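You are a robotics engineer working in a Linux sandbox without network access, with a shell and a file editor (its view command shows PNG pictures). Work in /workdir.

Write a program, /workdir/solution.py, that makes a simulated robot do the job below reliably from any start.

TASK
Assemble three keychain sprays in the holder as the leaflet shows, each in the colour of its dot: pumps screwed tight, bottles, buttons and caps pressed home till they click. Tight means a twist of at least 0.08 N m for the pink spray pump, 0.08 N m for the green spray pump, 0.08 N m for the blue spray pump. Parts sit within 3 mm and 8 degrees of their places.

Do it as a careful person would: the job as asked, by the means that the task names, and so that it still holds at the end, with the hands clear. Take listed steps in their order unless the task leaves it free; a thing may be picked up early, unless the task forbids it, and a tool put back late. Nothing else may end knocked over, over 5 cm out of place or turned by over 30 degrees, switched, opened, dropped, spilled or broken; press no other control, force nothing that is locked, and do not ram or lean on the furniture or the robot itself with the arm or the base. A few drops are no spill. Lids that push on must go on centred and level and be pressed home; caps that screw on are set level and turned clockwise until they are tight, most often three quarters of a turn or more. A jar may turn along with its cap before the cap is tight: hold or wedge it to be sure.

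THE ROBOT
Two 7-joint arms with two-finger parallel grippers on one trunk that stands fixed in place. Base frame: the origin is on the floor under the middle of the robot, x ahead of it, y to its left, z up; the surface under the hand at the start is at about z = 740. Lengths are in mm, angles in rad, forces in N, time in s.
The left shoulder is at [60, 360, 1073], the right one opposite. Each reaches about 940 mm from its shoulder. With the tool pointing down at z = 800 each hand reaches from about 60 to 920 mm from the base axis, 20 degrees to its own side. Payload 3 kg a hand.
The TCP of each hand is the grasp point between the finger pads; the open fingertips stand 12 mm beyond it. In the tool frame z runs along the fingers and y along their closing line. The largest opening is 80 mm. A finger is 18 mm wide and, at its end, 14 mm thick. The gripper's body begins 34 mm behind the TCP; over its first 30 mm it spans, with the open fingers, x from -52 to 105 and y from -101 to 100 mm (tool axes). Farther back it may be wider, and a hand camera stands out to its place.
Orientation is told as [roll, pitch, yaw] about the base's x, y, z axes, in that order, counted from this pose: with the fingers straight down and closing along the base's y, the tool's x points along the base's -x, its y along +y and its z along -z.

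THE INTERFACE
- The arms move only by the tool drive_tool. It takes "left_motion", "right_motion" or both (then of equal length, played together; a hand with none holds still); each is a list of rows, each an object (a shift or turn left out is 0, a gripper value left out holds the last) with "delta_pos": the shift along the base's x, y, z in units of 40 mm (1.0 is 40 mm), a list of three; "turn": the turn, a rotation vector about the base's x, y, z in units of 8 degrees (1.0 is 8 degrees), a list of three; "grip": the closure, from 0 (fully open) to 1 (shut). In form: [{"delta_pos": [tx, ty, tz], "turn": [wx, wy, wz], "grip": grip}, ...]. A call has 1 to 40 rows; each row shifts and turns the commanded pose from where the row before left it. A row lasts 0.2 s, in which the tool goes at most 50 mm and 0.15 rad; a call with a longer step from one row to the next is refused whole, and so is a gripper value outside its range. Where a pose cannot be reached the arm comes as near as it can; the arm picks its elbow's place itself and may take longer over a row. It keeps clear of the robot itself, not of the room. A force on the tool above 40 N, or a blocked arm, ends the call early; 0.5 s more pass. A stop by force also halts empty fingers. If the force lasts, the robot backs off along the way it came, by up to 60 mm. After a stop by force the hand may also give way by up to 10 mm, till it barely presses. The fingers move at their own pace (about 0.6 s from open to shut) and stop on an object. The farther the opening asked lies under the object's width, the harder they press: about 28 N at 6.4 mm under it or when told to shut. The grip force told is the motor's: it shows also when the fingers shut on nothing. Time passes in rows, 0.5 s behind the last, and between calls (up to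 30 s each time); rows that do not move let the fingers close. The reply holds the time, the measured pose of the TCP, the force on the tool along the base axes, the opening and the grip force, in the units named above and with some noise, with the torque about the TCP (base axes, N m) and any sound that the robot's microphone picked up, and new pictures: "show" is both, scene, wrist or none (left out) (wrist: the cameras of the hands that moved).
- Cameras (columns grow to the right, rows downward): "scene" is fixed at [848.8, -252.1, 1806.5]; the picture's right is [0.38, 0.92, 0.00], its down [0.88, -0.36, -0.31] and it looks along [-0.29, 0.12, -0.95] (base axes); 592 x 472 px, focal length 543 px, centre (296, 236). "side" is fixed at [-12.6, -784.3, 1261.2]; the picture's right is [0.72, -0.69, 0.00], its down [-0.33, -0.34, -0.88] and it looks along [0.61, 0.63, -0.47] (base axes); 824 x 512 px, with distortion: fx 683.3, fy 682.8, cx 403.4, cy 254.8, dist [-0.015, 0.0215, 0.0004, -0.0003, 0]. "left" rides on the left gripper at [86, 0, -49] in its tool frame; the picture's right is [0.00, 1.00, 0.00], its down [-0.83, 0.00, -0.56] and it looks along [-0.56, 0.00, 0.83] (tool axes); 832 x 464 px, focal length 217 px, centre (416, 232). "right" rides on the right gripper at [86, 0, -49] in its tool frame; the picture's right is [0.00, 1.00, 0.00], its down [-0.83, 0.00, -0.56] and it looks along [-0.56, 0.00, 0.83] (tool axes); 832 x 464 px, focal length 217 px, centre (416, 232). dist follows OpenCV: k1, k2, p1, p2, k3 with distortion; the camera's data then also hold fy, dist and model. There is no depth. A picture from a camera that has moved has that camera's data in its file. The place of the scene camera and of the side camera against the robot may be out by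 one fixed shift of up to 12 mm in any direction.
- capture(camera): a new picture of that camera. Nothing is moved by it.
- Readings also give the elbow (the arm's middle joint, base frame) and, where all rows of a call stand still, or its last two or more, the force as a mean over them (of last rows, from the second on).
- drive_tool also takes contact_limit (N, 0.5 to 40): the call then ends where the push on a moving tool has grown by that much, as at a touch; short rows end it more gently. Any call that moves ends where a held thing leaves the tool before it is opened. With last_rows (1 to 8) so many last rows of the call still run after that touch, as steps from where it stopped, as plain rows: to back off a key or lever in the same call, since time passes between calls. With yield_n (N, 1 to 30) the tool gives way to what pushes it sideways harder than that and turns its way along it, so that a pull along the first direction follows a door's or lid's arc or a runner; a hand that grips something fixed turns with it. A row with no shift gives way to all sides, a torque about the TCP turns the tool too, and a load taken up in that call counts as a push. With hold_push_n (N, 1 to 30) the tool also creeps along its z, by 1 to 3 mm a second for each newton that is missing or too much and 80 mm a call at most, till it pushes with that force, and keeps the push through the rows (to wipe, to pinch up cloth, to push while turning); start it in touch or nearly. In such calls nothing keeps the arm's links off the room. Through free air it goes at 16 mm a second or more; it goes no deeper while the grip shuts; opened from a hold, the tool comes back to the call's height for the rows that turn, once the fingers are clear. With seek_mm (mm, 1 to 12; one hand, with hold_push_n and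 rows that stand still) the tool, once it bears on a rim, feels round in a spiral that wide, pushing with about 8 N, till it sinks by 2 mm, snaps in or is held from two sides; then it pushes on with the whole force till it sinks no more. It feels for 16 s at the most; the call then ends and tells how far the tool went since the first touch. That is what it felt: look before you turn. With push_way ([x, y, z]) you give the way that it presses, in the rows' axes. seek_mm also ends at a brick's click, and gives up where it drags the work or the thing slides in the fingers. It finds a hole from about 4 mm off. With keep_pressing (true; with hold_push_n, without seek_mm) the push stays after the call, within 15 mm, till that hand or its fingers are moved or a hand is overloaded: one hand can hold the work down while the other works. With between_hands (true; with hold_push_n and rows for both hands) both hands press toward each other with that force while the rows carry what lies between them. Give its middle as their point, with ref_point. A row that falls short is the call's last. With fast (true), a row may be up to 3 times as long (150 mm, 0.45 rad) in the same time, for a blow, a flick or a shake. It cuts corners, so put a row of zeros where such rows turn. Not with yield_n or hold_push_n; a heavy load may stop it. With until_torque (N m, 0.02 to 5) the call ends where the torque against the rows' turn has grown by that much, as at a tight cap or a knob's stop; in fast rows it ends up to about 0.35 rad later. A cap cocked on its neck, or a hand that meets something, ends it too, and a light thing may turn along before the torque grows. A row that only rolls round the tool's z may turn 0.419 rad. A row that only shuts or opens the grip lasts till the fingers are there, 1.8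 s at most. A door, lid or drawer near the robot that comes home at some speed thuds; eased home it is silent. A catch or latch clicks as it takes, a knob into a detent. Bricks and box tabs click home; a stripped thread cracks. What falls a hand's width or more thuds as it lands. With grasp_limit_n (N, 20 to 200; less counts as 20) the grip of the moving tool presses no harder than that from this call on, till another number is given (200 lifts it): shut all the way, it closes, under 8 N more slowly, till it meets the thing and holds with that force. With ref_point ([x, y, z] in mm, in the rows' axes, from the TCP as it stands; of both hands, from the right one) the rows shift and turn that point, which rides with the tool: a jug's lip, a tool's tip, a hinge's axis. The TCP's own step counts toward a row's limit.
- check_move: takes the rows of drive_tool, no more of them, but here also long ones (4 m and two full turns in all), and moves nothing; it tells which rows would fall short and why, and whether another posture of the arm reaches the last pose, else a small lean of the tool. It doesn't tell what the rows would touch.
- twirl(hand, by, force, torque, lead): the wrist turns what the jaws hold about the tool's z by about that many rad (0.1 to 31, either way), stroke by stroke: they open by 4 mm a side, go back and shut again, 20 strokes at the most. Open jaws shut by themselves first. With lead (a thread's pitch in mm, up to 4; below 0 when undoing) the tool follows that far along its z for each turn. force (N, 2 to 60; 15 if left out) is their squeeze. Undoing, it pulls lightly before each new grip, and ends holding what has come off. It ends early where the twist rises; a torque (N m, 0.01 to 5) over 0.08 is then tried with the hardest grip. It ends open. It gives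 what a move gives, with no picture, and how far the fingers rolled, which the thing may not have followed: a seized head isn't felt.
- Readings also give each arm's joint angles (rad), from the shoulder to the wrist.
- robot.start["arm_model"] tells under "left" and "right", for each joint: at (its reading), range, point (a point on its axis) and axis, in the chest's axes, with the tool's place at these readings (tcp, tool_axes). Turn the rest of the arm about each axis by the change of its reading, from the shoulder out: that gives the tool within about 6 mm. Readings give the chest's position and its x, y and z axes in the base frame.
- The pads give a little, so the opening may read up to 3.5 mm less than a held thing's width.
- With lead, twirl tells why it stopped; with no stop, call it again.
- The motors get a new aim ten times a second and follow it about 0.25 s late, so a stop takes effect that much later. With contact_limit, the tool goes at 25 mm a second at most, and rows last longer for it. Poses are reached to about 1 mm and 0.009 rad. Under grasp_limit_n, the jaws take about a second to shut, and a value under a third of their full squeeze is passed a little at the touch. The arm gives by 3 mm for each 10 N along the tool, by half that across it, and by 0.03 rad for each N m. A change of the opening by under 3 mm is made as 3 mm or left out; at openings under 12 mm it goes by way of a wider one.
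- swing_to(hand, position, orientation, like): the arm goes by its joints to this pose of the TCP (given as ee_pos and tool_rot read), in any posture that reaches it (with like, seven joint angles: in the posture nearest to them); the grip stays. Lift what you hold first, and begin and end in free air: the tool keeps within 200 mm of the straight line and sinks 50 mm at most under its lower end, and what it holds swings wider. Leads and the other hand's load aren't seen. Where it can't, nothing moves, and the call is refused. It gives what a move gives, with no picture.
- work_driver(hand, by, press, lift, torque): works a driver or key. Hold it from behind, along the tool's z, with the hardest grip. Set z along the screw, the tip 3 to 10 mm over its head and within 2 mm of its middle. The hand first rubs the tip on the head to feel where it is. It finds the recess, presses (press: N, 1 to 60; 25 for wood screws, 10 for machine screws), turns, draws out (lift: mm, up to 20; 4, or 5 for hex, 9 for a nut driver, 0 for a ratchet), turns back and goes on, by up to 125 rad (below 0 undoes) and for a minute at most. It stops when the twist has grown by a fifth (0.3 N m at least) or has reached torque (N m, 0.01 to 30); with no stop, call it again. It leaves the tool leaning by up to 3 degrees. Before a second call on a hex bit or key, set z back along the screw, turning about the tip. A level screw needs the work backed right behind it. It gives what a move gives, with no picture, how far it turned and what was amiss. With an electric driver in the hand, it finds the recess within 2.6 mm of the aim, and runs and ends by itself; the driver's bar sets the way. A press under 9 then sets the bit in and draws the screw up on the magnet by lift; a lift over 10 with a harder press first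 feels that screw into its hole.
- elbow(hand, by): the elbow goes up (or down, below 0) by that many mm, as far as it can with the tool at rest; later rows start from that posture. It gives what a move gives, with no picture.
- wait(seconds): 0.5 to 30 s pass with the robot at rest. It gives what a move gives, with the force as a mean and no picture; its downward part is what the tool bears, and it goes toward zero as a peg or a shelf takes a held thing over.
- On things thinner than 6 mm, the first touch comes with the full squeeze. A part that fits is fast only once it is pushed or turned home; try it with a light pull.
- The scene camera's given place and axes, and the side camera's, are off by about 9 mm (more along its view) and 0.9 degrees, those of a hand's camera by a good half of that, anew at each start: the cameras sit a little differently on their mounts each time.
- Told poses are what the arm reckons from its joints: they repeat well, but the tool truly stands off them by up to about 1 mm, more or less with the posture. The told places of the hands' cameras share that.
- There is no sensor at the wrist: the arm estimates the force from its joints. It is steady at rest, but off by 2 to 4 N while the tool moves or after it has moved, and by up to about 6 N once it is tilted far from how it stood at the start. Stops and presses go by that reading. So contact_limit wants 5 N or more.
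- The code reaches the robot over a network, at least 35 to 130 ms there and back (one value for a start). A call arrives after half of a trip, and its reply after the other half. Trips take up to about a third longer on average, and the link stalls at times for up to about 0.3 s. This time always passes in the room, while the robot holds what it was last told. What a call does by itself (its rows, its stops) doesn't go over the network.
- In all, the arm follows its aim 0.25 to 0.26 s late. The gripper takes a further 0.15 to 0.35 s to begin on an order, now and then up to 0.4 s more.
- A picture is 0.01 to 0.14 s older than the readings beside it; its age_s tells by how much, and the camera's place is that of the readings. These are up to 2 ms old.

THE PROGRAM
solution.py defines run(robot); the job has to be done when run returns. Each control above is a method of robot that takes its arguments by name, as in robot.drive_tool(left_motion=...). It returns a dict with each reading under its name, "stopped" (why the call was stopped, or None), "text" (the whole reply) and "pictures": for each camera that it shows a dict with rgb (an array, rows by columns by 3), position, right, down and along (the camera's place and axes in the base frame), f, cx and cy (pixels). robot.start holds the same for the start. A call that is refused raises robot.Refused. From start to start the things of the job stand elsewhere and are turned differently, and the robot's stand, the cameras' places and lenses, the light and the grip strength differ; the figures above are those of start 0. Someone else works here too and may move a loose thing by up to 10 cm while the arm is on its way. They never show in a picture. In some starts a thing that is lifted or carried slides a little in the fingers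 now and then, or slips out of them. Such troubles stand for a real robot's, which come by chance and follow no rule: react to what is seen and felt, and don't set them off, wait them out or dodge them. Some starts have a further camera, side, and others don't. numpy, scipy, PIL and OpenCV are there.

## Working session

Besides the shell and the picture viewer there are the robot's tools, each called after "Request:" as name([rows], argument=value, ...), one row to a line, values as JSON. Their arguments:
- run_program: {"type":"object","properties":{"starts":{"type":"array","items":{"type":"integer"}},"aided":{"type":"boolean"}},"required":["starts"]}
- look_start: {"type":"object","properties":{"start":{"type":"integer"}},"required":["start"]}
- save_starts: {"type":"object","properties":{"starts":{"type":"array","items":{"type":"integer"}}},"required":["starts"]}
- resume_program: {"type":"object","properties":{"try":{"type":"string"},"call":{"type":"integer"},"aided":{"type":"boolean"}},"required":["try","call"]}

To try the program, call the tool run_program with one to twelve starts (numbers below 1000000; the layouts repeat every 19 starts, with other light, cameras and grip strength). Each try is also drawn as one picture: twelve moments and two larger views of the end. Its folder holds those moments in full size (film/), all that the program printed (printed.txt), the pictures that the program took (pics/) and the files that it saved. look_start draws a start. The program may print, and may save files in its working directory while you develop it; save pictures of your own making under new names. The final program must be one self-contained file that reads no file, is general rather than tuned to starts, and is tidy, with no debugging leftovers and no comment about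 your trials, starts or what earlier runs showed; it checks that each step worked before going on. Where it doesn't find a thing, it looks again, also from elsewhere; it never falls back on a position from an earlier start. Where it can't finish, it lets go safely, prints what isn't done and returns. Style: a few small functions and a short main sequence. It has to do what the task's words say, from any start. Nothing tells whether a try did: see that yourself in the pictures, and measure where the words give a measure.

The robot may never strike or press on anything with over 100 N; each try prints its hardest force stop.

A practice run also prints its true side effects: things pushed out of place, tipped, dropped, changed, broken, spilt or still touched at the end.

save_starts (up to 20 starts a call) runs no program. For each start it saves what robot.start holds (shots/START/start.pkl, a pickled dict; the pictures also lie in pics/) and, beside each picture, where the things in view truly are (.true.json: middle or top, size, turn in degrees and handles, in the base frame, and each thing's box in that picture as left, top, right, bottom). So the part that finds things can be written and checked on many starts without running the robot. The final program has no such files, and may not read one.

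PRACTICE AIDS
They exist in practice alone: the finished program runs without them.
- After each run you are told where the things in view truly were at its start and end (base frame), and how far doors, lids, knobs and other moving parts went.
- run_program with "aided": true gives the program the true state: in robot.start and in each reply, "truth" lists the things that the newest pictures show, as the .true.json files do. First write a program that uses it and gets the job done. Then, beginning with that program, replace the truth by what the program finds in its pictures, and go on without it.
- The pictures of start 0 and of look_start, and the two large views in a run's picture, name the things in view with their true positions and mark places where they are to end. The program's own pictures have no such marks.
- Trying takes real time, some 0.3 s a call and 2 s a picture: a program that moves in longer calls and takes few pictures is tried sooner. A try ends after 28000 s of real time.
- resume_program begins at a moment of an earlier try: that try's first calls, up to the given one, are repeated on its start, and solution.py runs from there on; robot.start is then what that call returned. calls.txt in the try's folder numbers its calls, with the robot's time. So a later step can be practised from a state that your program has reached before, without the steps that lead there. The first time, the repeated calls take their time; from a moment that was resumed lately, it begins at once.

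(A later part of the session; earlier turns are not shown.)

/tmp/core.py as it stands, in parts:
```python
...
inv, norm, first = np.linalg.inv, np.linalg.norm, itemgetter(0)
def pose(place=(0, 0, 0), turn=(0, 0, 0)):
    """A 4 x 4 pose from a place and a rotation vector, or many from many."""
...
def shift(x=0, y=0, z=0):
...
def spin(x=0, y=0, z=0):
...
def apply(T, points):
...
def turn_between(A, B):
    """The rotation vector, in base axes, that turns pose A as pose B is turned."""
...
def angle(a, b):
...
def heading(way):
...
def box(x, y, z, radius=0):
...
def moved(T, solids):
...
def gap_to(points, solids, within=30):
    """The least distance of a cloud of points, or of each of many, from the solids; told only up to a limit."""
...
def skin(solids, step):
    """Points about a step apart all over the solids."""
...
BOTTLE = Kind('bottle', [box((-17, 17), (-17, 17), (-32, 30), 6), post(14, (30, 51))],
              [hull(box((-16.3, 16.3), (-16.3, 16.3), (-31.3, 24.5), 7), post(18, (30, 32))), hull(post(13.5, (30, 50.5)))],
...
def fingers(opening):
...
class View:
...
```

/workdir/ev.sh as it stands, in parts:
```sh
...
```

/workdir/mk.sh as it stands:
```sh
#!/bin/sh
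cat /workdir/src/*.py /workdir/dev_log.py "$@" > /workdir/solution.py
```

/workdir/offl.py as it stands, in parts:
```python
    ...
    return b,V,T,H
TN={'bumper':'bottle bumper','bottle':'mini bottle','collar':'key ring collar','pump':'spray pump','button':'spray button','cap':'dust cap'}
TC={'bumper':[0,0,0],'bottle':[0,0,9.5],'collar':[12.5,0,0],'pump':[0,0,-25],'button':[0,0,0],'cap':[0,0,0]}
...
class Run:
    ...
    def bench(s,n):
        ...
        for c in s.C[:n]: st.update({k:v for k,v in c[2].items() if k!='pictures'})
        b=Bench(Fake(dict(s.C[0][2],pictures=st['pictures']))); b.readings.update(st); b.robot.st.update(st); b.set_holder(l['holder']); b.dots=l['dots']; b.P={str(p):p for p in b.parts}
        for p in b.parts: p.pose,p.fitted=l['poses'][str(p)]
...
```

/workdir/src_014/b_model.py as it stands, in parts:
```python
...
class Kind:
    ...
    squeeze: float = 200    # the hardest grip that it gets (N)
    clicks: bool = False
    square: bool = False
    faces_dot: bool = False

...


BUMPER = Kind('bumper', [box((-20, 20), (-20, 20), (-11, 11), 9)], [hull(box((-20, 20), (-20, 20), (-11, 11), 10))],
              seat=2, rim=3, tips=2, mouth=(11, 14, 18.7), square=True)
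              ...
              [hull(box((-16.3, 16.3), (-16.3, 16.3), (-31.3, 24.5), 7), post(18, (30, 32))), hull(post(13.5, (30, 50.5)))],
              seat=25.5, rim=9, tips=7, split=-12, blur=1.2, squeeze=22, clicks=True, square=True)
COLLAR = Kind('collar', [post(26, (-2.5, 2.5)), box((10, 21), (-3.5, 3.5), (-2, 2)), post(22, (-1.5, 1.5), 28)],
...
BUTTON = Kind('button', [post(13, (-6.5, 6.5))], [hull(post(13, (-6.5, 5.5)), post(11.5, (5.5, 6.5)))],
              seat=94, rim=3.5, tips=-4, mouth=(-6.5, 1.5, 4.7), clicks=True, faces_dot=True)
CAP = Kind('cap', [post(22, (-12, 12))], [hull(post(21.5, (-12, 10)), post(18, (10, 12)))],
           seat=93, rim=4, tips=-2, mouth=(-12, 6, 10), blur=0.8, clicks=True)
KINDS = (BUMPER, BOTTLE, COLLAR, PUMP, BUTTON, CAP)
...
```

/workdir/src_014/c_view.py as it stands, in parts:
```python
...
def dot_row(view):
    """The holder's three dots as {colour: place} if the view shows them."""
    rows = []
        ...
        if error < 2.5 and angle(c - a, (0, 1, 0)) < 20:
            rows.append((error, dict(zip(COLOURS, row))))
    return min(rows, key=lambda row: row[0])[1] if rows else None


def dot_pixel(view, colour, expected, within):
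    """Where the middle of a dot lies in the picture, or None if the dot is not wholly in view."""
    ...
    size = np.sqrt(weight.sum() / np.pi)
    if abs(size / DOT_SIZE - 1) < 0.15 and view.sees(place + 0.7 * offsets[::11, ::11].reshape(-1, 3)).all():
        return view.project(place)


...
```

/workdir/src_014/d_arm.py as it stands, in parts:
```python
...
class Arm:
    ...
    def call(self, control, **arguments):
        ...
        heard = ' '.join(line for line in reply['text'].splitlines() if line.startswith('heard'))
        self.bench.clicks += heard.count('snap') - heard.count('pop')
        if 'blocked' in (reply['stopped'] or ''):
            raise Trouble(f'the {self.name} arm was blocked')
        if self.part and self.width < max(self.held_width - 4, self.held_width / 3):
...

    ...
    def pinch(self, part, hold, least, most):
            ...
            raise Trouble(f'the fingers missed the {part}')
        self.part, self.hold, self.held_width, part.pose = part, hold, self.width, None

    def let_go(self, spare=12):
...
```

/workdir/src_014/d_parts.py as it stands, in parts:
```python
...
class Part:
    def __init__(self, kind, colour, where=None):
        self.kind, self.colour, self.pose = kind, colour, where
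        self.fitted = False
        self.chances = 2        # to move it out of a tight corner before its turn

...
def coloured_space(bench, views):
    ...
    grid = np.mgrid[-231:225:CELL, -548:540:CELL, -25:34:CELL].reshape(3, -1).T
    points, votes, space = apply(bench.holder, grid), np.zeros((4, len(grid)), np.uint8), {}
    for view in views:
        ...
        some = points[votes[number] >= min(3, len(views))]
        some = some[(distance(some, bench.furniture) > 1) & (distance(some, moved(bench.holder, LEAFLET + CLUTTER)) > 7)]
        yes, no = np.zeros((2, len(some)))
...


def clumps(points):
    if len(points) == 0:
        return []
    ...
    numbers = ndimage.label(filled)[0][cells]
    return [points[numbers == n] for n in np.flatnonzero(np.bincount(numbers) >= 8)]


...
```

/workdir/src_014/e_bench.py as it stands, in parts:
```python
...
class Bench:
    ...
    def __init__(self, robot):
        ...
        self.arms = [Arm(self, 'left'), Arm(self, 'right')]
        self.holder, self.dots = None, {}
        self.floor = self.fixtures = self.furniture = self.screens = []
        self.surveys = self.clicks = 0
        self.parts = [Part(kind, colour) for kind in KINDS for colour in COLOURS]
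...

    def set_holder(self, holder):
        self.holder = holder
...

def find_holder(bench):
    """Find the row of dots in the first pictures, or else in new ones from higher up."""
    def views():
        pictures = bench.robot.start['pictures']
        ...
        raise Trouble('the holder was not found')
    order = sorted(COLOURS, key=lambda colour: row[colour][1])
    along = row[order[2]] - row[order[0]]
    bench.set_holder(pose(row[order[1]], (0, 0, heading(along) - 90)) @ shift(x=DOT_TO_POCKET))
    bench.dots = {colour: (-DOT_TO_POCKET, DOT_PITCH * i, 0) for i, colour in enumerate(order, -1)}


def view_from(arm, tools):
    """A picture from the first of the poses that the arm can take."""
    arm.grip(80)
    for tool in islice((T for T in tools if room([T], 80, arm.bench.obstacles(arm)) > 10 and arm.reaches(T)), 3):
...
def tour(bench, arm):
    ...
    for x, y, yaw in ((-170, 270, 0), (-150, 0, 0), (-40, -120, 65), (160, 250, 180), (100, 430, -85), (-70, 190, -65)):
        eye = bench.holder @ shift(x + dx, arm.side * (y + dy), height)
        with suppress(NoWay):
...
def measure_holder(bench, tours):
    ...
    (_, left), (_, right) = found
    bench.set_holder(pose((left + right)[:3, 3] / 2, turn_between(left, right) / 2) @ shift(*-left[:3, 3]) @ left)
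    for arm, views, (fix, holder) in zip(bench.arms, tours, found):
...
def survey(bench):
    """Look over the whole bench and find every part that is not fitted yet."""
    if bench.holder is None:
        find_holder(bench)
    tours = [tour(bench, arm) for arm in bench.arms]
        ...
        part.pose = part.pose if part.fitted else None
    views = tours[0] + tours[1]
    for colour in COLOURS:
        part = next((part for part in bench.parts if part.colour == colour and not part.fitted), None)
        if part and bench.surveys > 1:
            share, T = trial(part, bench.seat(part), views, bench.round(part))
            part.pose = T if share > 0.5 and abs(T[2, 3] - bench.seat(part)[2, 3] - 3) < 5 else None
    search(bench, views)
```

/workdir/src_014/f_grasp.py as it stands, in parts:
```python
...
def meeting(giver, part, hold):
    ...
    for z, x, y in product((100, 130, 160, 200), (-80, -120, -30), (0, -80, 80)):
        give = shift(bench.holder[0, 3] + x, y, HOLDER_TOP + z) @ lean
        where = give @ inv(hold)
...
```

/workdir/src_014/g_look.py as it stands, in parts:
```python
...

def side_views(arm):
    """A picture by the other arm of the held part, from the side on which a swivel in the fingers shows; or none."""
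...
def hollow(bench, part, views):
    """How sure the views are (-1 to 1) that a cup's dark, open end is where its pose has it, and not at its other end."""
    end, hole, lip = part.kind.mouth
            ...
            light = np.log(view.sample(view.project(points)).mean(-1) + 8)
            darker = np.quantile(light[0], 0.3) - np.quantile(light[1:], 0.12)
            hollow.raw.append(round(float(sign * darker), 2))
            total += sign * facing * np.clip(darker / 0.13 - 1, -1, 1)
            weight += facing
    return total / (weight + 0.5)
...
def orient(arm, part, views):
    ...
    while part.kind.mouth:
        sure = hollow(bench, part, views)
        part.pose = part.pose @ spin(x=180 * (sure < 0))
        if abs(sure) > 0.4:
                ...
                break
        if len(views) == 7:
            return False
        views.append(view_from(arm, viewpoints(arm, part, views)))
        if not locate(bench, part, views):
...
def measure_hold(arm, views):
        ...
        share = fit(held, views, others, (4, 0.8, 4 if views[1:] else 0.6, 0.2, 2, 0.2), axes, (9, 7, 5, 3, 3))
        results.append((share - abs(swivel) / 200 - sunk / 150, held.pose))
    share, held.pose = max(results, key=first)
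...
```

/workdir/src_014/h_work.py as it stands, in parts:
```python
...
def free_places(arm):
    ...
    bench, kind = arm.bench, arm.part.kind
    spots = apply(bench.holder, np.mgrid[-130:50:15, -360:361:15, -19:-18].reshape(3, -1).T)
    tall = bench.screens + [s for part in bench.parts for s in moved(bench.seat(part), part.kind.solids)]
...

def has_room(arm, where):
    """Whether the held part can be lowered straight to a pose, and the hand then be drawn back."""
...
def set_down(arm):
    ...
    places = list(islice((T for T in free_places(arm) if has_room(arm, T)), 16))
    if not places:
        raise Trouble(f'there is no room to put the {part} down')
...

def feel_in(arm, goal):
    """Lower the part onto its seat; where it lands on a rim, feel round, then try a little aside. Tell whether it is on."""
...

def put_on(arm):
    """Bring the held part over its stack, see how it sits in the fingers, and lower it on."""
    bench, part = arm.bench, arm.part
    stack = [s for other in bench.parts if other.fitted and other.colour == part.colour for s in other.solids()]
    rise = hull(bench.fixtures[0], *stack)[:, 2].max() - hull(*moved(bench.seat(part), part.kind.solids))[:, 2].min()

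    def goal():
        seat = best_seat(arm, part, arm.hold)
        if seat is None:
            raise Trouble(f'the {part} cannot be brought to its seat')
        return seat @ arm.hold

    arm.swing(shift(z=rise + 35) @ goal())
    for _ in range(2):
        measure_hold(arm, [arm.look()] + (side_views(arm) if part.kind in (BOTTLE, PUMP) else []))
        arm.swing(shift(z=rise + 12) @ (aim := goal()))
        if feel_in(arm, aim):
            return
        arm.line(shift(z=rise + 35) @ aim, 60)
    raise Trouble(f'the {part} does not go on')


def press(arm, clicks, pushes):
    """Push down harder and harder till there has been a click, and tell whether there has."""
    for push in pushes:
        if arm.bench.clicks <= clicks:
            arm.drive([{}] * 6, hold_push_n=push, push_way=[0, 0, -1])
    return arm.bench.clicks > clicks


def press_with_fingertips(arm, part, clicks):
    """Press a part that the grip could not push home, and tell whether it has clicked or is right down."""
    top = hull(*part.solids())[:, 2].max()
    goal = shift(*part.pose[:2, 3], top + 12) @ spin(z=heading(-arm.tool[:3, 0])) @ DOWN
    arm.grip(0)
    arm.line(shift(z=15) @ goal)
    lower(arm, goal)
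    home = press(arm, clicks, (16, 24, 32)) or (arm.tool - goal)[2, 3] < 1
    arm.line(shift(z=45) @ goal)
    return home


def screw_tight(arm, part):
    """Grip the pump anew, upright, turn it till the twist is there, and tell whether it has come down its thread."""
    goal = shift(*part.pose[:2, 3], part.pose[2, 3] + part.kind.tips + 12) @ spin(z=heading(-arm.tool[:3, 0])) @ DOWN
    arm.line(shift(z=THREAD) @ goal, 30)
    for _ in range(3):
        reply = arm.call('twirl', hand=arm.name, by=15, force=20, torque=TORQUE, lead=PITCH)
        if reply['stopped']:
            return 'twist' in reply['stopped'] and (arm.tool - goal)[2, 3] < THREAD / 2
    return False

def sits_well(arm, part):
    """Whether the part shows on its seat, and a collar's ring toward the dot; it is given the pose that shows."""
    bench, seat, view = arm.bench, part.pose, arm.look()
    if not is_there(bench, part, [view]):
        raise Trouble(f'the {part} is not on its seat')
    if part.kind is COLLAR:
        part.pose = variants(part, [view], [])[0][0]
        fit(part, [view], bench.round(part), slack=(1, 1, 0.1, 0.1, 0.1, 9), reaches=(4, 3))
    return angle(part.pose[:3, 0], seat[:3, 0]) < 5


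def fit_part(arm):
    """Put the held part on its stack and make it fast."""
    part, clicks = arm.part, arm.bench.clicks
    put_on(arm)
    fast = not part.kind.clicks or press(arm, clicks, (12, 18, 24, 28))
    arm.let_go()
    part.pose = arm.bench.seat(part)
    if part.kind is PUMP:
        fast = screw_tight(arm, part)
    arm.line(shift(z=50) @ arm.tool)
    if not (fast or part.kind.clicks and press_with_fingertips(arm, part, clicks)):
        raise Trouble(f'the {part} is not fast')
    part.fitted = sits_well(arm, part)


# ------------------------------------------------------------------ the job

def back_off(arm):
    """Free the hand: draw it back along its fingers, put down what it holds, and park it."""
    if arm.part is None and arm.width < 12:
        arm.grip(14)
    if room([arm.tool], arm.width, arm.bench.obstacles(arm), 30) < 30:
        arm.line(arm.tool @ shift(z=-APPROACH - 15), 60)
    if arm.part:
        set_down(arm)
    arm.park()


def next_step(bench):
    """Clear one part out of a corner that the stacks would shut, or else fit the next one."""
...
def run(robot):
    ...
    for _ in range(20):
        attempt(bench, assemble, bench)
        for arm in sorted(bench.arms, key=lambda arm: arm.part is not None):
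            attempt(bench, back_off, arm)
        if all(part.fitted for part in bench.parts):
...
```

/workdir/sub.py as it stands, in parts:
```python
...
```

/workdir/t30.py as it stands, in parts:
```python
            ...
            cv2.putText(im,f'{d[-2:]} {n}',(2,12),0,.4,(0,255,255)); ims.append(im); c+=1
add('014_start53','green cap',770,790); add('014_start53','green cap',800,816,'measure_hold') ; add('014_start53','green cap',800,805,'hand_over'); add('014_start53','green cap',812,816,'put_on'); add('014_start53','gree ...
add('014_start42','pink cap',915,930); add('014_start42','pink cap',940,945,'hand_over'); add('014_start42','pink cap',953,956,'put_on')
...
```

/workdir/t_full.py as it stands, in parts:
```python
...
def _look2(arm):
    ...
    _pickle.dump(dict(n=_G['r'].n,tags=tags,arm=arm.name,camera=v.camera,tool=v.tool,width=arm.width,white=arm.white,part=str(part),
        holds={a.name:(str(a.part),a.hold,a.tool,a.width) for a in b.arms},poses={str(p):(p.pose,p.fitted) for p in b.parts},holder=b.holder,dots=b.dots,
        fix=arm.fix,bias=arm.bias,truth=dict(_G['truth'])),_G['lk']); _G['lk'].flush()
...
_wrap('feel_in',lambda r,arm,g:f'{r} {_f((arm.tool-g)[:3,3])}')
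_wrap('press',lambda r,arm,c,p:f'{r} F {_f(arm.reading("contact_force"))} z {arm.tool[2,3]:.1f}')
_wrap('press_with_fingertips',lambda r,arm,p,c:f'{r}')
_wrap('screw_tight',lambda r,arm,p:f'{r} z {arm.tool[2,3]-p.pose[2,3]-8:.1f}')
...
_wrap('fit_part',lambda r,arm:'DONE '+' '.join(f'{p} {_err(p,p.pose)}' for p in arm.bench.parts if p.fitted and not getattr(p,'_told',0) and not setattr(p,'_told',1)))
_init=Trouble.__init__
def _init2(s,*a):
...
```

```bash
cd /workdir && cat > /tmp/e1.py <<'EOF'
from sub import *
sub('src/b_model.py',
"""    clicks: bool = False
""","""    pushes: tuple = ()      # the forces with which it is pressed, in turn, till it clicks (N)
""",
"[hull(box((-20, 20), (-20, 20), (-11, 11), 10))]","[hull(box((-19.5, 19.5), (-19.5, 19.5), (-10.5, 10.5), 10))]",
"squeeze=22, clicks=True,","squeeze=22, pushes=(18, 24, 30),",
"mouth=(-6.5, 1.5, 4.7), clicks=True,","mouth=(-6.5, 1.5, 4.7), pushes=(12, 15),",
"mouth=(-12, 6, 10), blur=0.8, clicks=True)","mouth=(-12, 7, 10), blur=0.8, pushes=(12, 17))")
sub('src/d_arm.py',
"        self.bench.clicks += heard.count('snap') - heard.count('pop')\n",
"        self.bench.clicks += heard.count('snap')\n        self.bench.pops += heard.count('pop')\n")
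sub('src/d_parts.py',
"points, votes, space = apply(bench.holder, grid)","points, votes, space = apply(bench.origin, grid)",
"moved(bench.holder, LEAFLET + CLUTTER)","moved(bench.origin, LEAFLET + CLUTTER)")
sub('src/c_view.py',
"def dot_pixel(view, colour, expected, within):","def dot_pixel(view, colour, expected, within, solids=()):",
"view.sees(place + 0.7 * offsets[::11, ::11].reshape(-1, 3)).all()","view.sees(place + 0.7 * offsets[::11, ::11].reshape(-1, 3), solids).all()",
'''    """The holder's three dots as {colour: place} if the view shows them."""''',
'''    """The holder's pose and its colours from right to left, if the view shows its three dots."""''',
"""            rows.append((error, dict(zip(COLOURS, row))))
    return min(rows, key=lambda row: row[0])[1] if rows else None
""","""            order = [COLOURS[i] for i in np.argsort(np.array(row)[:, 1])]
            rows.append((error, pose(b, (0, 0, heading(c - a) - 90)) @ shift(x=DOT_TO_POCKET), order))
    return min(rows, key=first)[1:] if rows else None
""")
sub('src/e_bench.py',
"""        self.holder, self.dots = None, {}
""","""        self.origin = None      # where the holder was found,
        self.holder = None      # and where it is now
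        self.dots = {}
""",
"self.surveys = self.clicks = 0","self.surveys = self.clicks = self.pops = 0",
"""    order = sorted(COLOURS, key=lambda colour: row[colour][1])
    along = row[order[2]] - row[order[0]]
    bench.set_holder(pose(row[order[1]], (0, 0, heading(along) - 90)) @ shift(x=DOT_TO_POCKET))
    bench.dots = {colour: (-DOT_TO_POCKET, DOT_PITCH * i, 0) for i, colour in enumerate(order, -1)}
""","""    bench.set_origin(row[0])
    bench.dots = {colour: (-DOT_TO_POCKET, DOT_PITCH * i, 0) for i, colour in enumerate(row[1], -1)}


def track_holder(bench, views):
    \"\"\"Follow the holder, which slides on the mat when it is pushed, by those of its dots that show.\"\"\"
    rows = [row[0] for row in map(dot_row, views) if row and norm((row[0] - bench.holder)[:2, 3]) > 12]
    if len(rows) > 2:
        bench.set_holder(shift(z=bench.holder[2, 3] - HOLDER_TOP) @ rows[0])
    solids = [s for part in bench.parts for s in part.solids()[:len(part.kind.shapes)]]
    solids += [s for arm in bench.arms for s in moved(arm.tool, arm.load())]
    slopes, misses = [np.diag([0.1, 0.1, 0.3])], [np.zeros(3)]
    for colour, (x, y, _) in bench.dots.items():
        dot = apply(bench.holder, (x, y, 0))
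        seen = [view.on_level(pixel, dot[2]) for view in views if (pixel := dot_pixel(view, colour, dot, 12, solids)) is not None]
        if seen:
            slopes.append([(1, 0, -np.radians(y)), (0, 1, np.radians(x))])
            misses.append((np.median(seen, axis=0) - dot) @ bench.holder[:3, :2])
    if max(map(norm, misses)) > 1:
        x, y, yaw = np.linalg.lstsq(np.concatenate(slopes), np.concatenate(misses))[0]
        bench.set_holder(bench.holder @ pose((x, y, 0), (0, 0, yaw)))
""",
"bench.set_holder(pose((left + right)","bench.set_origin(pose((left + right)",
"eye = bench.holder @ shift(","eye = bench.origin @ shift(",
"""    if bench.holder is None:
        find_holder(bench)""","""    if bench.origin is None:
        find_holder(bench)""",
"""    views = tours[0] + tours[1]
""","""    views = tours[0] + tours[1]
    track_holder(bench, views)
""")
between('src/e_bench.py',"    def set_holder(self, holder):","\n\ndef find_holder",'''    def set_origin(self, origin):
        self.origin = self.holder = origin
        self.floor = moved(origin, [TABLE, MAT])
        self.set_holder(origin)
        for arm in self.arms:
            arm.rest[1, 3] = origin[1, 3] - 50 + arm.side * 470

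    def set_holder(self, holder):
        for part in self.parts:
            part.pose = holder @ inv(self.holder) @ part.pose if part.fitted else part.pose
        self.holder = holder
        self.screens = moved(holder, [HOLDER]) + moved(self.origin, RACK + LEAFLET + CLUTTER)
        self.fixtures = self.screens + moved(self.origin, [WALL] + POSTS)
        self.furniture = self.floor + self.fixtures
''')
sub('src/f_grasp.py',"give = shift(bench.holder[0, 3] + x","give = shift(bench.origin[0, 3] + x")
sub('src/h_work.py',"spots = apply(bench.holder,","spots = apply(bench.origin,")
sub('src/g_look.py',"share - abs(swivel) / 200 - sunk / 150","share - abs(swivel) / 120 - sunk / 60")
sub('offl.py',"b.set_holder(l['holder']);","b.set_origin(l.get('origin',l['holder'])); b.set_holder(l['holder']);")
sub('t_full.py',"holder=b.holder,","holder=b.holder,origin=b.origin,")
EOF
python3 - <<'EOF'
import sys; sys.path.insert(0,'/workdir'); exec(open('/tmp/e1.py').read())
EOF
cat > t34.py <<'EOF'
# replay holder tracking on run 014, against the seated bumpers' truth
from offl import *
from multiprocessing import Pool
def one(d):
    R=Run(d); out=[]; H=None; E=[]
    for n in sorted(R.find('fit_part')):
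        l=R.L[n]
        if 'side_views' in l['tags']: continue
        b=R.bench(n); v=R.view(n); O=b.holder
        if H is not None: b.set_holder(H)
        for p in b.parts:
            if p.pose is not None and not p.fitted and str(p)==l['part']: p.pose=b.seat(p)
        track_holder(b,[v]); ch=H is not None and not np.allclose(H,b.holder); H=b.holder
        B=[np.array(R.truth(n,c+' bumper')['centre'][:2])-b.seat(b.P[c+' bumper'])[:2,3] for c in COLOURS if b.P[c+' bumper'].fitted]
        B0=[np.array(R.truth(n,c+' bumper')['centre'][:2])-apply(O,(0,b.dots[c][1],0))[:2] for c in COLOURS if b.P[c+' bumper'].fitted]
        if B: E.append(np.r_[norm(B,axis=1).max(),norm(B0,axis=1).max()])
        if ch: out.append(f"{n}{'s' if 'sits_well' in l['tags'] else 'o'}{l['part'].split()[-1][:3]}({(H-O)[0,3]:.1f},{(H-O)[1,3]:.1f},{turn_between(O,H)[2]:.1f})")
    E=np.array(E)
    return f"{d[-2:]} tracked mean {E[:,0].mean():.1f} max {E[:,0].max():.1f} | fixed mean {E[:,1].mean():.1f} max {E[:,1].max():.1f} "+' '.join(out)
with Pool(2,maxtasksperchild=1) as P:
    for o in P.imap(one,sorted(glob.glob('runs/'+sys.argv[1]+'*'))): print(o)
EOF
export OMP_NUM_THREADS=1 OPENBLAS_NUM_THREADS=1; time python3 t34.py 014
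```

```text
38 tracked mean 1.4 max 2.0 | fixed mean 2.3 max 4.1 160sbum(0.4,2.3,0.6) 201obum(-0.2,2.2,0.8) 208sbum(-1.6,0.9,-0.1) 428scol(-0.7,0.8,-0.2) 454scol(-1.5,0.5,-0.2)
39 tracked mean 1.1 max 1.7 | fixed mean 1.0 max 1.2 237obot(-1.1,1.2,-0.1) 249sbot(-0.3,0.6,-0.1) 295sbot(-0.9,-0.1,-0.1) 388ocol(-0.1,-0.2,0.1) 420scol(-0.5,0.6,0.1)
42 tracked mean 1.3 max 2.2 | fixed mean 4.0 max 5.8 371obot(-0.9,0.7,-0.2) 385sbot(-3.2,-1.8,-1.9) 467ocol(-3.6,-3.1,-1.9) 492scol(-3.1,-2.0,-2.0) 574opum(-2.8,-1.1,-2.1) 661sbut(-3.2,-0.3,-2.0) 681obut(-2.7,-1.3,-1.9) 955ocap(-3.2,-0.1,-2.0) 978ocap(-2.3,-1.0,-2.0)
45 tracked mean 1.2 max 1.5 | fixed mean 1.9 max 3.1 100sbum(-0.1,1.6,0.5) 116obum(-1.3,2.0,0.6) 123sbum(-0.9,1.8,0.6) 140obum(0.5,1.8,0.9) 179obot(-0.6,1.6,0.7) 192sbot(0.4,-2.0,-0.3) 368ocol(0.3,-0.9,-0.6) 393ocol(0.6,-1.4,-0.6) 425scol(0.7,-1.8,-0.6) 661sbut(-0.0,-1.5,-0.8) 732ocap(0.3,-1.9,-1.0)
48 tracked mean 1.2 max 2.2 | fixed mean 0.9 max 1.2 283obum(-1.2,-0.2,0.0) 422obot(-0.3,-0.4,0.2) 748obut(-0.1,0.3,-0.1)
53 tracked mean 1.2 max 1.8 | fixed mean 1.1 max 1.3 155sbum(-0.5,-0.9,0.1) 171obum(-0.1,-0.3,0.1) 238obot(-0.8,0.2,0.0) 368ocol(-0.1,-0.7,0.1) 393ocol(-0.5,-0.0,0.0) 425scol(-0.2,0.5,0.0) 460opum(-0.9,-0.3,0.0) 509opum(0.0,-0.4,0.0) 557opum(-0.1,0.3,0.0) 815ocap(-0.8,-0.2,-0.1)
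54 tracked mean 1.1 max 1.6 | fixed mean 1.0 max 1.2 199obum(0.5,0.9,0.0) 239obot(0.2,0.2,-0.0) 384scol(0.1,-0.4,-0.0)
56 tracked mean 1.1 max 1.7 | fixed mean 2.2 max 3.1 213sbum(-0.7,0.4,-0.0) 232obum(-1.8,-0.5,-0.0) 295obum(-0.4,-0.6,-0.1) 301sbum(-0.7,-1.1,-0.1) 336obot(-0.5,0.3,-0.1) 398sbot(-1.7,-0.4,-0.1) 518ocol(-2.8,-0.8,-0.1) 562opum(-1.8,-0.4,-0.1) 612opum(-1.3,0.4,-0.1)
real	0m13.532s
user	0m23.003s
sys	0m1.958s
```

```bash
cd /workdir && python3 - <<'EOF'
from sub import *
between('src/e_bench.py',"    slopes, misses = [np.diag","\n\ndef view_from",'''    slopes, misses = [], []
    for colour, (x, y, _) in bench.dots.items():
        dot = apply(bench.holder, (x, y, 0))
        pixels = [dot_pixel(view, colour, dot, 12, solids) for view in views]
        seen = [view.on_level(pixel, dot[2]) for view, pixel in zip(views, pixels) if pixel is not None]
        if seen:
            slopes += [(1, 0, -np.radians(y)), (0, 1, np.radians(x))]
            misses += list((np.median(seen, axis=0) - dot) @ bench.holder[:3, :2])
    if misses:
        stiff = np.diag([1, 1, 2]) * (0.15 if np.abs(misses).max() > 1.7 else 1.7)
        x, y, yaw = np.linalg.lstsq(np.r_[stiff, slopes], np.r_[0, 0, 0, misses])[0]
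        bench.set_holder(bench.holder @ pose((x, y, 0), (0, 0, yaw)))
''')
sub('t34.py',"not np.allclose(H,b.holder)","norm((H-b.holder)[:2,3])>.7")
EOF
export OMP_NUM_THREADS=1 OPENBLAS_NUM_THREADS=1; time python3 t34.py 014
```

```text
38 tracked mean 1.1 max 1.6 | fixed mean 2.3 max 4.1 160sbum(0.4,2.3,0.6) 208sbum(-1.6,0.9,-0.1)
39 tracked mean 1.0 max 1.6 | fixed mean 1.0 max 1.2 237obot(-1.1,1.2,-0.1)
42 tracked mean 1.2 max 2.2 | fixed mean 4.0 max 5.8 385sbot(-3.2,-1.8,-1.9) 467ocol(-3.6,-3.1,-1.9)
45 tracked mean 1.1 max 1.7 | fixed mean 1.9 max 3.1 116obum(-1.3,2.0,0.6) 140obum(0.2,1.9,1.1) 192sbot(0.4,-1.9,-0.3)
48 tracked mean 1.0 max 1.7 | fixed mean 0.9 max 1.2 
53 tracked mean 1.2 max 1.7 | fixed mean 1.1 max 1.3 155sbum(-0.5,-0.9,0.1)
54 tracked mean 1.1 max 1.4 | fixed mean 1.0 max 1.2 199obum(0.5,0.8,0.0)
56 tracked mean 0.9 max 1.9 | fixed mean 2.2 max 3.1 232obum(-1.1,-0.1,0.1)
real	0m12.914s
user	0m22.330s
sys	0m1.741s
```

```bash
cd /workdir && python3 - <<'EOF'
from sub import *
sub('src/g_look.py',
"that a cup's dark, open end is where","that a cup's open end is where",
"""            darker = np.quantile(light[0], 0.3) - np.quantile(light[1:], 0.12)
            hollow.raw.append(round(float(sign * darker), 2))
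            total += sign * facing * np.clip(darker / 0.13 - 1, -1, 1)
""","""            darker = (np.quantile(light[0], 0.3) - np.quantile(light[1:], 0.12)) / 0.13
            uneven = np.ptp(np.quantile(light[1:], (0.1, 0.9))) / 0.065     # a cap is too clear to be dark inside
            hollow.raw.append((sign, round(float(uneven if part.kind is CAP else darker), 1)))
            total += sign * facing * np.clip((uneven if part.kind is CAP else darker) - 1, -1, 1)
""",
"""        sure = hollow(bench, part, views)
""","""        sure = part.pose[2, 2] if part.kind is CAP and abs(part.pose[2, 2]) > 0.7 else hollow(bench, part, views)
""",
"""        if len(views) == 7:
            return False
""","""        if len(views) == 7:
            return part.kind is CAP
""",
"""tell whether that is sure.\"\"\"""","""tell whether that is sure.

    A standing cap is taken to be the right way up; if it is not, that is felt when it is fitted.
    \"\"\"""")
sub('src/d_parts.py',
"""        self.fitted = False
""","""        self.fast = False       # it has clicked, or has been screwed tight
        self.fitted = False
""")
sub('src/e_bench.py',
"""< 5 else None
""","""< 5 else None
            part.fitted = part.fast and part.pose is not None
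""")
sub('src/d_arm.py',
"        self.part, self.hold, self.held_width, part.pose = part, hold, self.width, None\n",
"        self.part, self.hold, self.held_width = part, hold, self.width\n        part.pose, part.fast = None, False\n")
P='src/h_work.py'
between(P,"def has_room(","    if not places:",'''def has_room(arm, where, margin):
    """Whether the held part can be lowered straight to a pose, and the hand then be drawn back."""
    way, things, opening = shift(z=np.arange(4, 60, 11)) @ where, arm.bench.things(), min(arm.width + 12, 80)
    return (gap_to(apply(way, skin(arm.part.kind.solids, 5)), things).min() > margin and
            room(way @ arm.hold, opening, things) > 0.6 * margin and can_reach(arm, arm.part, way[0] @ arm.hold, opening))


def set_down(arm):
    """Put the held part on a free spot, if possible one from which it can be taken well."""
    bench, part, hold = arm.bench, arm.part, arm.hold
    places = (list(islice((T for T in free_places(arm) if has_room(arm, T, 12)), 16)) or
              list(islice((T for T in free_places(arm) if has_room(arm, T, 4)), 4)))
''')
between(P,"def feel_in(","def put_on(",'''def press(arm, clicks, pushes):
    """Push down harder and harder till there has been a click, and tell whether there has."""
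    for push in pushes:
        if arm.bench.clicks == clicks:
            arm.drive([{}] * 6, hold_push_n=push, push_way=[0, 0, -1])
    return arm.bench.clicks > clicks


def feel_in(arm, goal):
    """Lower the part onto its seat and press it; on a rim, feel round, then try a little aside. Tell whether it is on."""
    kind, clicks = arm.part.kind, arm.bench.clicks

    def on_rim():
        return (arm.tool - goal)[2, 3] > kind.rim and arm.bench.clicks == clicks

    for x, y in ((0, 0), (1.7, 0), (-1.7, 0), (0, 1.7), (0, -1.7), (3.4, 0), (-3.4, 0)):
        aim = shift(*goal[:2, :2] @ (x, y)) @ goal
        if x or y:
            arm.line(shift(z=4 + max(0, kind.rim + 2 - (arm.tool - goal)[2, 3])) @ arm.tool, 30)
            arm.line(shift(z=(arm.tool - goal)[2, 3]) @ aim, 30)
        if lower(arm, aim) < 30 and on_rim() and not (x or y):
            arm.drive([{}] * 3, hold_push_n=8, seek_mm=4)
        if not on_rim() and (press(arm, clicks, kind.pushes) or kind not in (BUTTON, CAP)):
            return True
    return False


''')
between(P,"def put_on(","def screw_tight(",'''def put_on(arm):
    """Bring the held part over its stack, see how it sits in the fingers, and tell whether it then goes on."""
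    bench, part = arm.bench, arm.part
    stack = [s for other in bench.parts if other.fitted and other.colour == part.colour for s in other.solids()]
    rise = hull(bench.screens[0], *stack)[:, 2].max() - hull(*moved(bench.seat(part), part.kind.solids))[:, 2].min()

    def goal():
        seat = best_seat(arm, part, arm.hold)
        if seat is None:
            raise Trouble(f'the {part} cannot be brought to its seat')
        return seat @ arm.hold

    arm.swing(shift(z=rise + 35) @ goal())
    for _ in range(2):
        view = arm.look()
        measure_hold(arm, [view] + (side_views(arm) if part.kind in (BOTTLE, PUMP) else []))
        track_holder(bench, [view])
        arm.swing(shift(z=rise + 12) @ (aim := goal()))
        if feel_in(arm, aim):
            return True
        arm.line(shift(z=rise + 35) @ aim, 60)
    return False


def press_with_fingertips(arm, part):
    """Press the top of a stack, and tell whether it has clicked or is right down."""
    top = hull(*part.solids())[:, 2].max()
    goal, clicks = shift(*part.pose[:2, 3], top + 12) @ spin(z=heading(-arm.tool[:3, 0])) @ DOWN, arm.bench.clicks
    arm.grip(0)
    arm.line(shift(z=15) @ goal)
    lower(arm, goal)
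    home = press(arm, clicks, (12, *BOTTLE.pushes)) or (arm.tool - goal)[2, 3] < 1
    arm.line(shift(z=45) @ goal)
    return home


''')
between(P,"def sits_well(","# ------------------------------------------------------------------ the job",'''def sits_well(arm, part):
    """Whether the part shows on its seat, and a collar's ring toward the dot; it is given the pose that shows."""
    bench, view = arm.bench, arm.look()
    track_holder(bench, [view])
    part.pose = seat = bench.seat(part)
    if not is_there(bench, part, [view]):
        raise Trouble(f'the {part} is not on its seat')
    if part.kind is COLLAR:
        part.pose = variants(part, [view], [])[0][0]
        fit(part, [view], bench.round(part), slack=(1, 1, 0.1, 0.1, 0.1, 9), reaches=(4, 3))
    return angle(part.pose[:3, 0], seat[:3, 0]) < 5


def turn_over(arm):
    """Take the held part to be upside down, and let the other hand take it by its lower end."""
    arm.hold = spin(x=180) @ arm.hold
    return hand_over(arm)


def fit_part(arm):
    """Put the held part on its stack and make it fast; press again while a click is missing or has been undone."""
    bench, part, clicks = arm.bench, arm.part, arm.bench.clicks
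    if not (put_on(arm) or part.kind is CAP and put_on(arm := turn_over(arm))):
        raise Trouble(f'the {part} does not go on')
    arm.let_go()
    part.pose = bench.seat(part)
    part.fast = screw_tight(arm, part) if part.kind is PUMP else bench.clicks > clicks
    arm.line(shift(z=50) @ arm.tool)
    if part.kind.pushes and bench.clicks - bench.pops <= sum(bool(other.fitted and other.kind.pushes) for other in bench.parts):
        part.fast |= press_with_fingertips(arm, part)
    if not part.fast and (part.kind.pushes or part.kind is PUMP):
        raise Trouble(f'the {part} is not fast')
    part.fitted = sits_well(arm, part)


''')
between(P,"def back_off(","def next_step(",'''def back_off(arm):
    """Free the hand: draw it back along its fingers, put down what it holds, and park it."""
    if arm.part is None and arm.width < 12:
        arm.grip(14)
    if room([arm.tool], arm.width, arm.bench.obstacles(arm), 30) < 30:
        arm.line(arm.tool @ shift(z=-APPROACH - 15), 60)
    if arm.part:
        set_down(arm)
    arm.park()


''')
sub(P,"""        for arm in sorted(bench.arms, key=lambda arm: arm.part is not None):
""","""        for arm in sorted(bench.arms, key=lambda arm: arm.part is not None):
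""","""        attempt(bench, assemble, bench)
""","""        if not any(arm.part for arm in bench.arms):
            attempt(bench, assemble, bench)
""")
sub('t_full.py',"lambda r,arm,p,c:f'{r}')","lambda r,arm,p:f'{r}')",
"_wrap('press',lambda r,arm,c,p:f'{r} F {_f(arm.reading(\"contact_force\"))} z {arm.tool[2,3]:.1f}')",
"_wrap('press',lambda r,arm,c,p:f'{r} F {_f(arm.reading(\"contact_force\"))} z {arm.tool[2,3]:.1f}' if p else None)",
"_init=Trouble","hollow.raw=[]\n_init=Trouble")
sub('dev_log.py',"1700","2600")
EOF
cat > t35.py <<'EOF'
# hollow() on the lying caps of run 014 (all three were believed the wrong way round)
from offl import *
for s in ('42','45','53'):
    R=Run('014_start'+s)
    for n in R.find('take','cap'):
        b=R.bench(n); p=b.P[R.L[n]['part']]
        if abs(p.pose[2,2])>.5: continue
        ns=[]; m=sorted(R.L); i=m.index(n)-1
        while R.L[m[i]]['part']==str(p) and 'take' not in R.L[m[i]]['tags'] and 'pick' in R.L[m[i]]['tags']: ns.insert(0,m[i]); i-=1
        V=[R.view(k) for k in ns]
        print(s,n,p,[round(float(hollow(b,p,V[:k])),2) for k in range(2,len(V)+1)],hollow.raw)
EOF
export OMP_NUM_THREADS=1 OPENBLAS_NUM_THREADS=1; python3 t35.py; python3 t31.py | cut -c1-600
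```

```text
42 932 pink cap [0.0, -0.48] [(-1, 1.9)]
45 707 blue cap [-0.6, -0.6, -0.6, -0.73] [(-1, 2.7), (1, 0.2), (-1, 2.0)]
53 791 green cap [-0.23, -0.23, -0.23, -0.54] [(1, 0.6), (-1, 3.5)]
('lying', 'open') 20:115 f0.56 d127 0.10 0.054 | 42:928 f0.59 d124 0.09 0.040 | 45:691 f0.43 d121 0.12 0.062 | 45:703 f0.75 d157 0.13 0.076 | 53:787 f0.76 d169 0.33 0.127
('lying', 'shut') 20:118 f0.56 d126 0.09 0.067 | 45:694 f0.63 d121 0.01 0.004 | 53:778 f0.58 d135 0.04 0.013 | 56:173 f0.81 d128 0.43 0.144
('stand', 'open') 49 [0.05 0.07 0.13 0.15 0.18 0.2 ] [0.15 0.19 0.49 0.56 0.62 0.7 ]
('stand', 'shut') 41 [0.01 0.02 0.03 0.04 0.06 0.1 ] [0.03 0.06 0.1  0.15 0.26 0.34]
```

```bash
cd /workdir && export OMP_NUM_THREADS=1 OPENBLAS_NUM_THREADS=1; ./ev.sh 014_start56 0 210 | grep -v lower | head -30; cat > t36.py <<'EOF'
from offl import *
R=Run(sys.argv[1]); n0=int(sys.argv[2]); colour=sys.argv[3]
ns=[n for n in R.find('tour') if n0-45<n<=n0]; V=[R.view(n) for n in ns]; b=R.bench(ns[-1])
for p in b.parts: p.pose=p.pose if p.fitted else None
for c in clumps(coloured_space(b,V)[colour]): print(len(c),c.mean(0),np.ptp(c,axis=0))
t0=time.process_time(); search(b,V); print('cpu',time.process_time()-t0)
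T=R.L[ns[-1]]['truth']
for p in b.parts:
    if p.colour==colour and not p.fitted: print(report(p,T), T.get(p.colour+' '+TN[p.kind.name],{}).get('centre'))
X=np.array(T[colour+' dust cap']['centre']); sol=[s for p in b.parts if p.colour==colour for s in p.solids()]
grid([crop(v,X,50,4,sol) for v in sorted(V,key=lambda v:norm(v.eye-X)) if v.inside(v.project(X))][:6],3)
EOF
python3 t36.py 014_start56 135 green
```

```text
 38 66 inspect green bottle left share 0.82 err [-0.7 0.9 0.1] tilt 90/90 
 46 78 take green bottle left move cost 1.3 w 14.1 
 52 87 set_down left 
 63 106 inspect pink pump right share 0.71 err [0.8 1.0 0.1] tilt 90/90 
 74 121 take pink pump right move cost 2.2 w 1.1 
 82 132 set_down right 
 91 144 inspect green pump right share 0.69 err [2.6 0.6 0.1] tilt 90/90 
 99 159 TROUBLE the fingers missed the green pump
 142 234 inspect green pump right share 0.46 err [6.2 28.3 1.1] tilt 90/88 
 152 252 take green pump right move cost 2.1 w 21.4 
 162 270 set_down right 
 173 285 inspect green cap right share 0.49 err [192.2 208.3 -2.2] tilt 72/0 
 181 297 take green cap right move cost 2.2 w 22.6 
 190 313 set_down right 
 197 324 inspect pink bumper right share 0.83 err [0.6 0.2 0.1] tilt 0/0 
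 197 324 orient pink bumper True views 2 [0.72, 0.93] err [0.6 0.2 0.1] tilt 0/0 
 205 332 take pink bumper right fit cost 0.5 w 38.5 
 207 334 measure_hold pink bumper right share 0.70 d(tool) [0.0 0.0 0.0] [-0.0 0.0 -0.0] err [0.6 -0.0 -0.1] tilt 0/0 
1189 [544.77  59.74 762.74] [42.03 49.01 38.5 ]
76 [554.14 161.91 763.04] [28.01 24.53 14.  ]
1387 [627.42 197.04 765.19] [76.97 49.13 35.  ]
43 [ 670.31 -414.1   755.52] [10.51 14.01 14.  ]
475 [ 726.35 -157.81  761.22] [24.52 52.53 28.  ]
cpu 4.484810716
green bumper  sh 0.81 riv 0.20 flip 0.39 err [0.7 0.5 0.3] tilt 3/0 [544.0, 59.0, 759.0]
green bottle  sh 0.80 riv 0.00 flip 0.20 err [ 1.4  0.8 -0.9] tilt 90/90 [633.0, 200.0, 765.0]
green collar  sh 0.81 riv 0.52 flip 0.42 err [0.2 0.4 0.3] tilt 1/0 [543.0, 161.0, 762.0]
green pump    sh 0.54 riv 0.00 flip 0.26 err [-1.  27.1  1.7] tilt 91/88 [734.0, -196.0, 759.0]
green button  sh 0.76 riv 0.00 flip 0.70 err [ 1.5  0.1 -0.4] tilt 2/0 [668.0, -414.0, 754.0]
green cap     sh 0.50 riv 0.00 flip 0.30 err [ -3.8 -29.2   0.6] tilt 28/0 [728.0, -142.0, 760.0]
```

View /tmp/v.png

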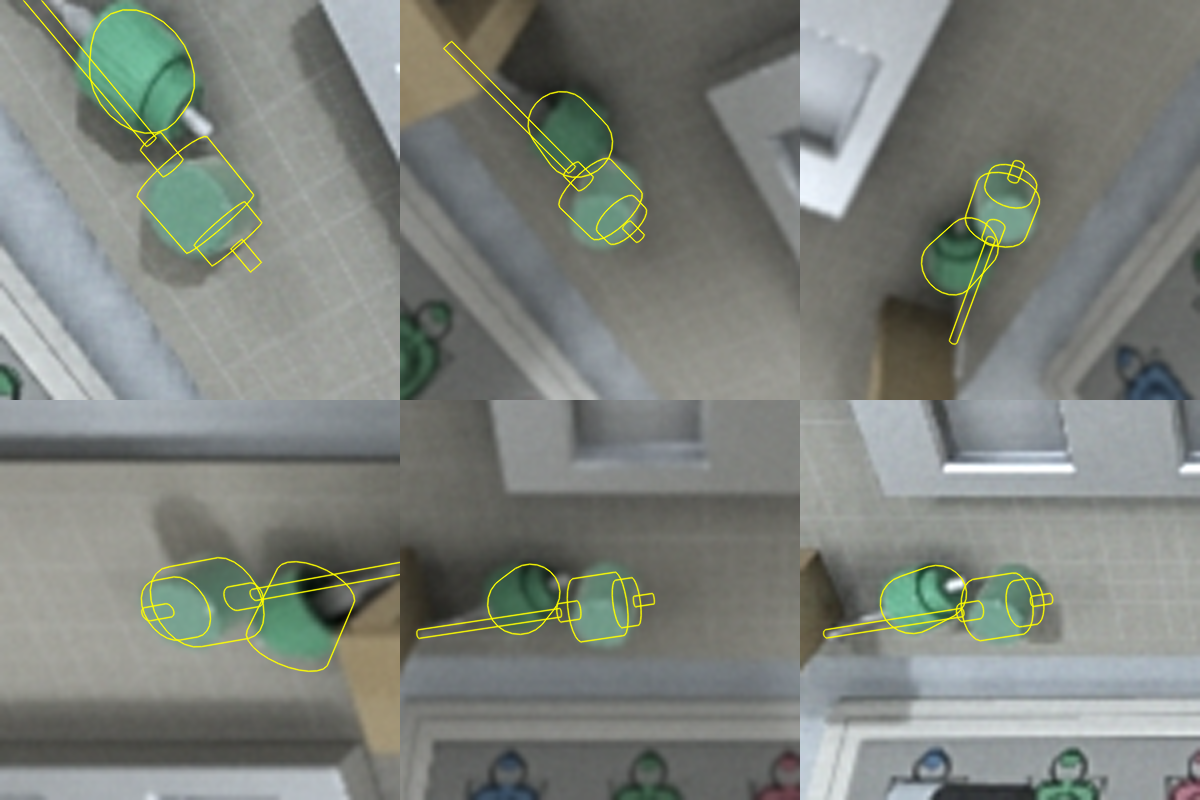

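```bash
cd /workdir && export OMP_NUM_THREADS=1 OPENBLAS_NUM_THREADS=1; python3 - <<'EOF'
from sub import *
sub('src/d_parts.py',
"""def clumps(points):
""",'''def halves(clump):
    along = (clump - clump.mean(0)) @ np.linalg.eigh(np.cov(clump.T))[1][:, -1]
    return [clump[along < 0], clump[along >= 0]] if np.ptp(along) > 40 and len(clump) < 900 else []


def clumps(points):
    """The connected groups of points, and the halves of those that may be two small parts that touch."""
''',
"""    return [points[numbers == n] for n in np.flatnonzero(np.bincount(numbers) >= 8)]
""","""    found = [points[numbers == n] for n in np.flatnonzero(np.bincount(numbers) >= 8)]
    return found + [half for clump in found for half in halves(clump)]
""")
EOF
python3 t36.py 014_start56 135 green | tail -7; time python3 t1.py | grep -v '^---.*cpu [0-6]\.'
```

```text
cpu 5.300439388
green bumper  sh 0.81 riv 0.20 flip 0.39 err [0.7 0.5 0.3] tilt 3/0 [544.0, 59.0, 759.0]
green bottle  sh 0.80 riv 0.00 flip 0.20 err [ 1.4  0.8 -0.9] tilt 90/90 [633.0, 200.0, 765.0]
green collar  sh 0.81 riv 0.52 flip 0.59 err [0.2 0.4 0.3] tilt 1/0 [543.0, 161.0, 762.0]
green pump    sh 0.77 riv 0.00 flip 0.26 err [1.8 0.3 0.3] tilt 90/88 [734.0, -196.0, 759.0]
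green button  sh 0.76 riv 0.00 flip 0.70 err [ 1.5  0.1 -0.4] tilt 2/0 [668.0, -414.0, 754.0]
green cap     sh 0.74 riv 0.48 flip 0.55 err [0.5 0.4 0. ] tilt 0/0 [728.0, -142.0, 760.0]
blue bumper   sh 0.48 riv 0.00 flip 0.40 err [ 0.2  1.7 -1.2] tilt 13/0
--- 23 (layout 4) cpu 7.1
--- 29 (layout 10) cpu 7.0
pink collar   sh 0.59 riv 0.00 flip 0.35 err [19.5  8.4 -2.3] tilt 4/0
pink collar   sh 0.57 riv 0.00 flip 0.00 err [17.4 10.6 -2. ] tilt 4/0
real	1m11.027s
user	2m13.037s
sys	0m1.509s
```

```bash
cd /workdir && for d in runs/014_*; do echo ${d: -2}; grep -E '(orient|take|measure_hold|DONE) (pink|green) button' $d/events.txt | sed -E 's/ +/ /g; s/\[[^]]*\]//g; s/(share|err|d\(tool\)|True|views|cost|fit_part) ?//g; s/tilt [0-9]+\///' | cut -d' ' -f2,4- | awk '{printf "%s | ", $0} /DONE/{print ""}' | sed -E 's/ +/ /g; s/(pink|green) button //g; s/measure_hold/mh/g' | cut -c1-250; done
```

```text
38
99 take right move 4.8 w 11.8 | 618 orient 2 0 yaw -164/-73.0 | 628 take right fit 1.1 w 11.8 | 631 mh right 0.49 0 yaw -177/-90.0 | 637 DONE 0 yaw 180/-94.0 | 
646 orient 3 90 yaw 152/64.0 | 654 take right pass 2.8 w 12.1 | 662 mh right 0.53 45 yaw -90/69.0 | 683 orient 2 0 yaw -9/75.0 | 691 take left fit 0.2 w 12.1 | 696 mh left 0.44 1 yaw 179/-98.0 | 703 DONE 0 yaw 180/-98.0 | 
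39
69 take right move 1.2 w 12.0 | 569 orient 2 0 yaw -138/-44.0 | 577 take right fit 0.2 w 12.2 | 580 mh right 0.50 0 yaw -177/-85.0 | 586 DONE 0 yaw 180/-89.0 | 
598 orient 3 0 yaw 109/-158.0 | 606 take right fit 0.2 w 12.2 | 609 mh right 0.50 0 yaw -178/-87.0 | 615 DONE 0 yaw 180/-90.0 | 
42
118 take right move 2.3 w 11.9 | 644 orient 2 0 yaw -137/-47.0 | 653 take left fit 0.2 w 12.1 | 655 mh left 0.45 0 yaw -178/-90.0 | 661 DONE 0 yaw 180/-92.0 | 
669 orient 2 0 yaw -36/52.0 | 677 take right fit 0.2 w 12.2 | 681 mh right 0.50 0 yaw 144/-120.0 | 688 DONE 0 yaw 180/-84.0 | 
45
586 orient 2 0 yaw -40/48.0 | 594 take right fit 0.2 w 12.3 | 597 mh right 0.52 1 yaw 177/-91.0 | 603 DONE 0 yaw 180/-89.0 | 
611 orient 2 0 yaw 149/-119.0 | 621 take right fit 0.3 w 12.3 | 624 mh right 0.52 0 yaw -179/-88.0 | 630 DONE 0 yaw 180/-89.0 | 
48
138 take right move 0.9 w 12.0 | 735 orient 6 0 yaw 38/125.0 | 743 take right fit 1.9 w 12.3 | 748 mh right 0.39 0 yaw 153/-110.0 | 755 DONE 0 yaw -180/-82.0 | 
767 orient 3 0 yaw 51/134.0 | 775 take right fit 1.0 w 12.0 | 778 mh right 0.44 0 yaw 173/-97.0 | 785 DONE 0 yaw -180/-89.0 | 
53
581 orient 3 0 yaw 132/-136.0 | 589 take left fit 1.3 w 12.0 | 591 mh left 0.43 0 yaw 177/-89.0 | 597 DONE 0 yaw 180/-86.0 | 
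642 orient 2 0 yaw -139/-48.0 | 650 take right fit 0.2 w 12.2 | 653 mh right 0.40 0 yaw 179/-89.0 | 660 DONE 0 yaw 180/-88.0 | 
54
101 take right move 8.3 w 12.2 | 593 orient 3 0 yaw 34/120.0 | 603 take right fit 0.2 w 12.2 | 608 mh right 0.49 0 yaw 177/-95.0 | 614 DONE 0 yaw -180/-92.0 | 
622 orient 2 90 yaw 3/-88.0 | 631 take right pass 2.8 w 11.5 | 638 mh right 0.48 45 yaw -90/57.0 | 664 orient 3 0 yaw -30/65.0 | 674 take left fit 0.2 w 12.2 | 679 mh left 0.50 0 yaw -175/-84.0 | 685 DONE 0 yaw -180/-89.0 | 
56
704 orient False 7 0 yaw 0/148.0 cpu 3.1 | 713 take right move 1.2 w 11.8 | 733 orient 5 0 yaw 30/118.0 | 741 take right fit 0.9 w 11.8 | 746 mh right 0.48 0 yaw 177/-94.0 | 752 DONE 0 yaw -180/-91.0 | 
778 orient 7 0 yaw 57/149.0 | 788 take right fit 4.6 w 11.5 | 793 mh right 0.49 0 yaw 175/-90.0 | 799 DONE 0 yaw -180/-85.0 | 
```

```bash
cd /workdir && export OMP_NUM_THREADS=1 OPENBLAS_NUM_THREADS=1; cat > t37.py <<'EOF'
# in-hand nozzle views
from offl import *
import offl
D=[]
for d in sorted(glob.glob('runs/01[245]*')):
    R=Run(d)
    for n in R.find('put_on','button'):
        l=R.L[n]; t=R.truth(n,l['part'])
        if t is None: continue
        b=R.bench(n); v=R.view(n); arm=b.arms[l['arm']=='right']
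        if arm.part is None: continue
        v.hand=v.hand+moved(arm.tool,fingers(arm.width))
        D.append((d[-2:]+l['arm'][0],v,arm.tool,arm.hold,arm.part.colour,t['yaw']-90,arm.width))
pickle.dump([(a,v.__dict__|{'hand':[tuple(s) for s in v.hand]},*r) for a,v,*r in D],open('/tmp/noz.pkl','wb'))
ims=[]
for a,v,tool,hold,c,yaw,w in D:
    T=tool@inv(hold); im=crop(v,T[:3,3],26,4); cv2.putText(im,f'{a} {(yaw%360)-180:.0f}',(2,12),0,.45,(0,255,255)); ims.append(im)
grid(ims,6); print(len(D))
EOF
python3 t37.py
```

```text
16
```

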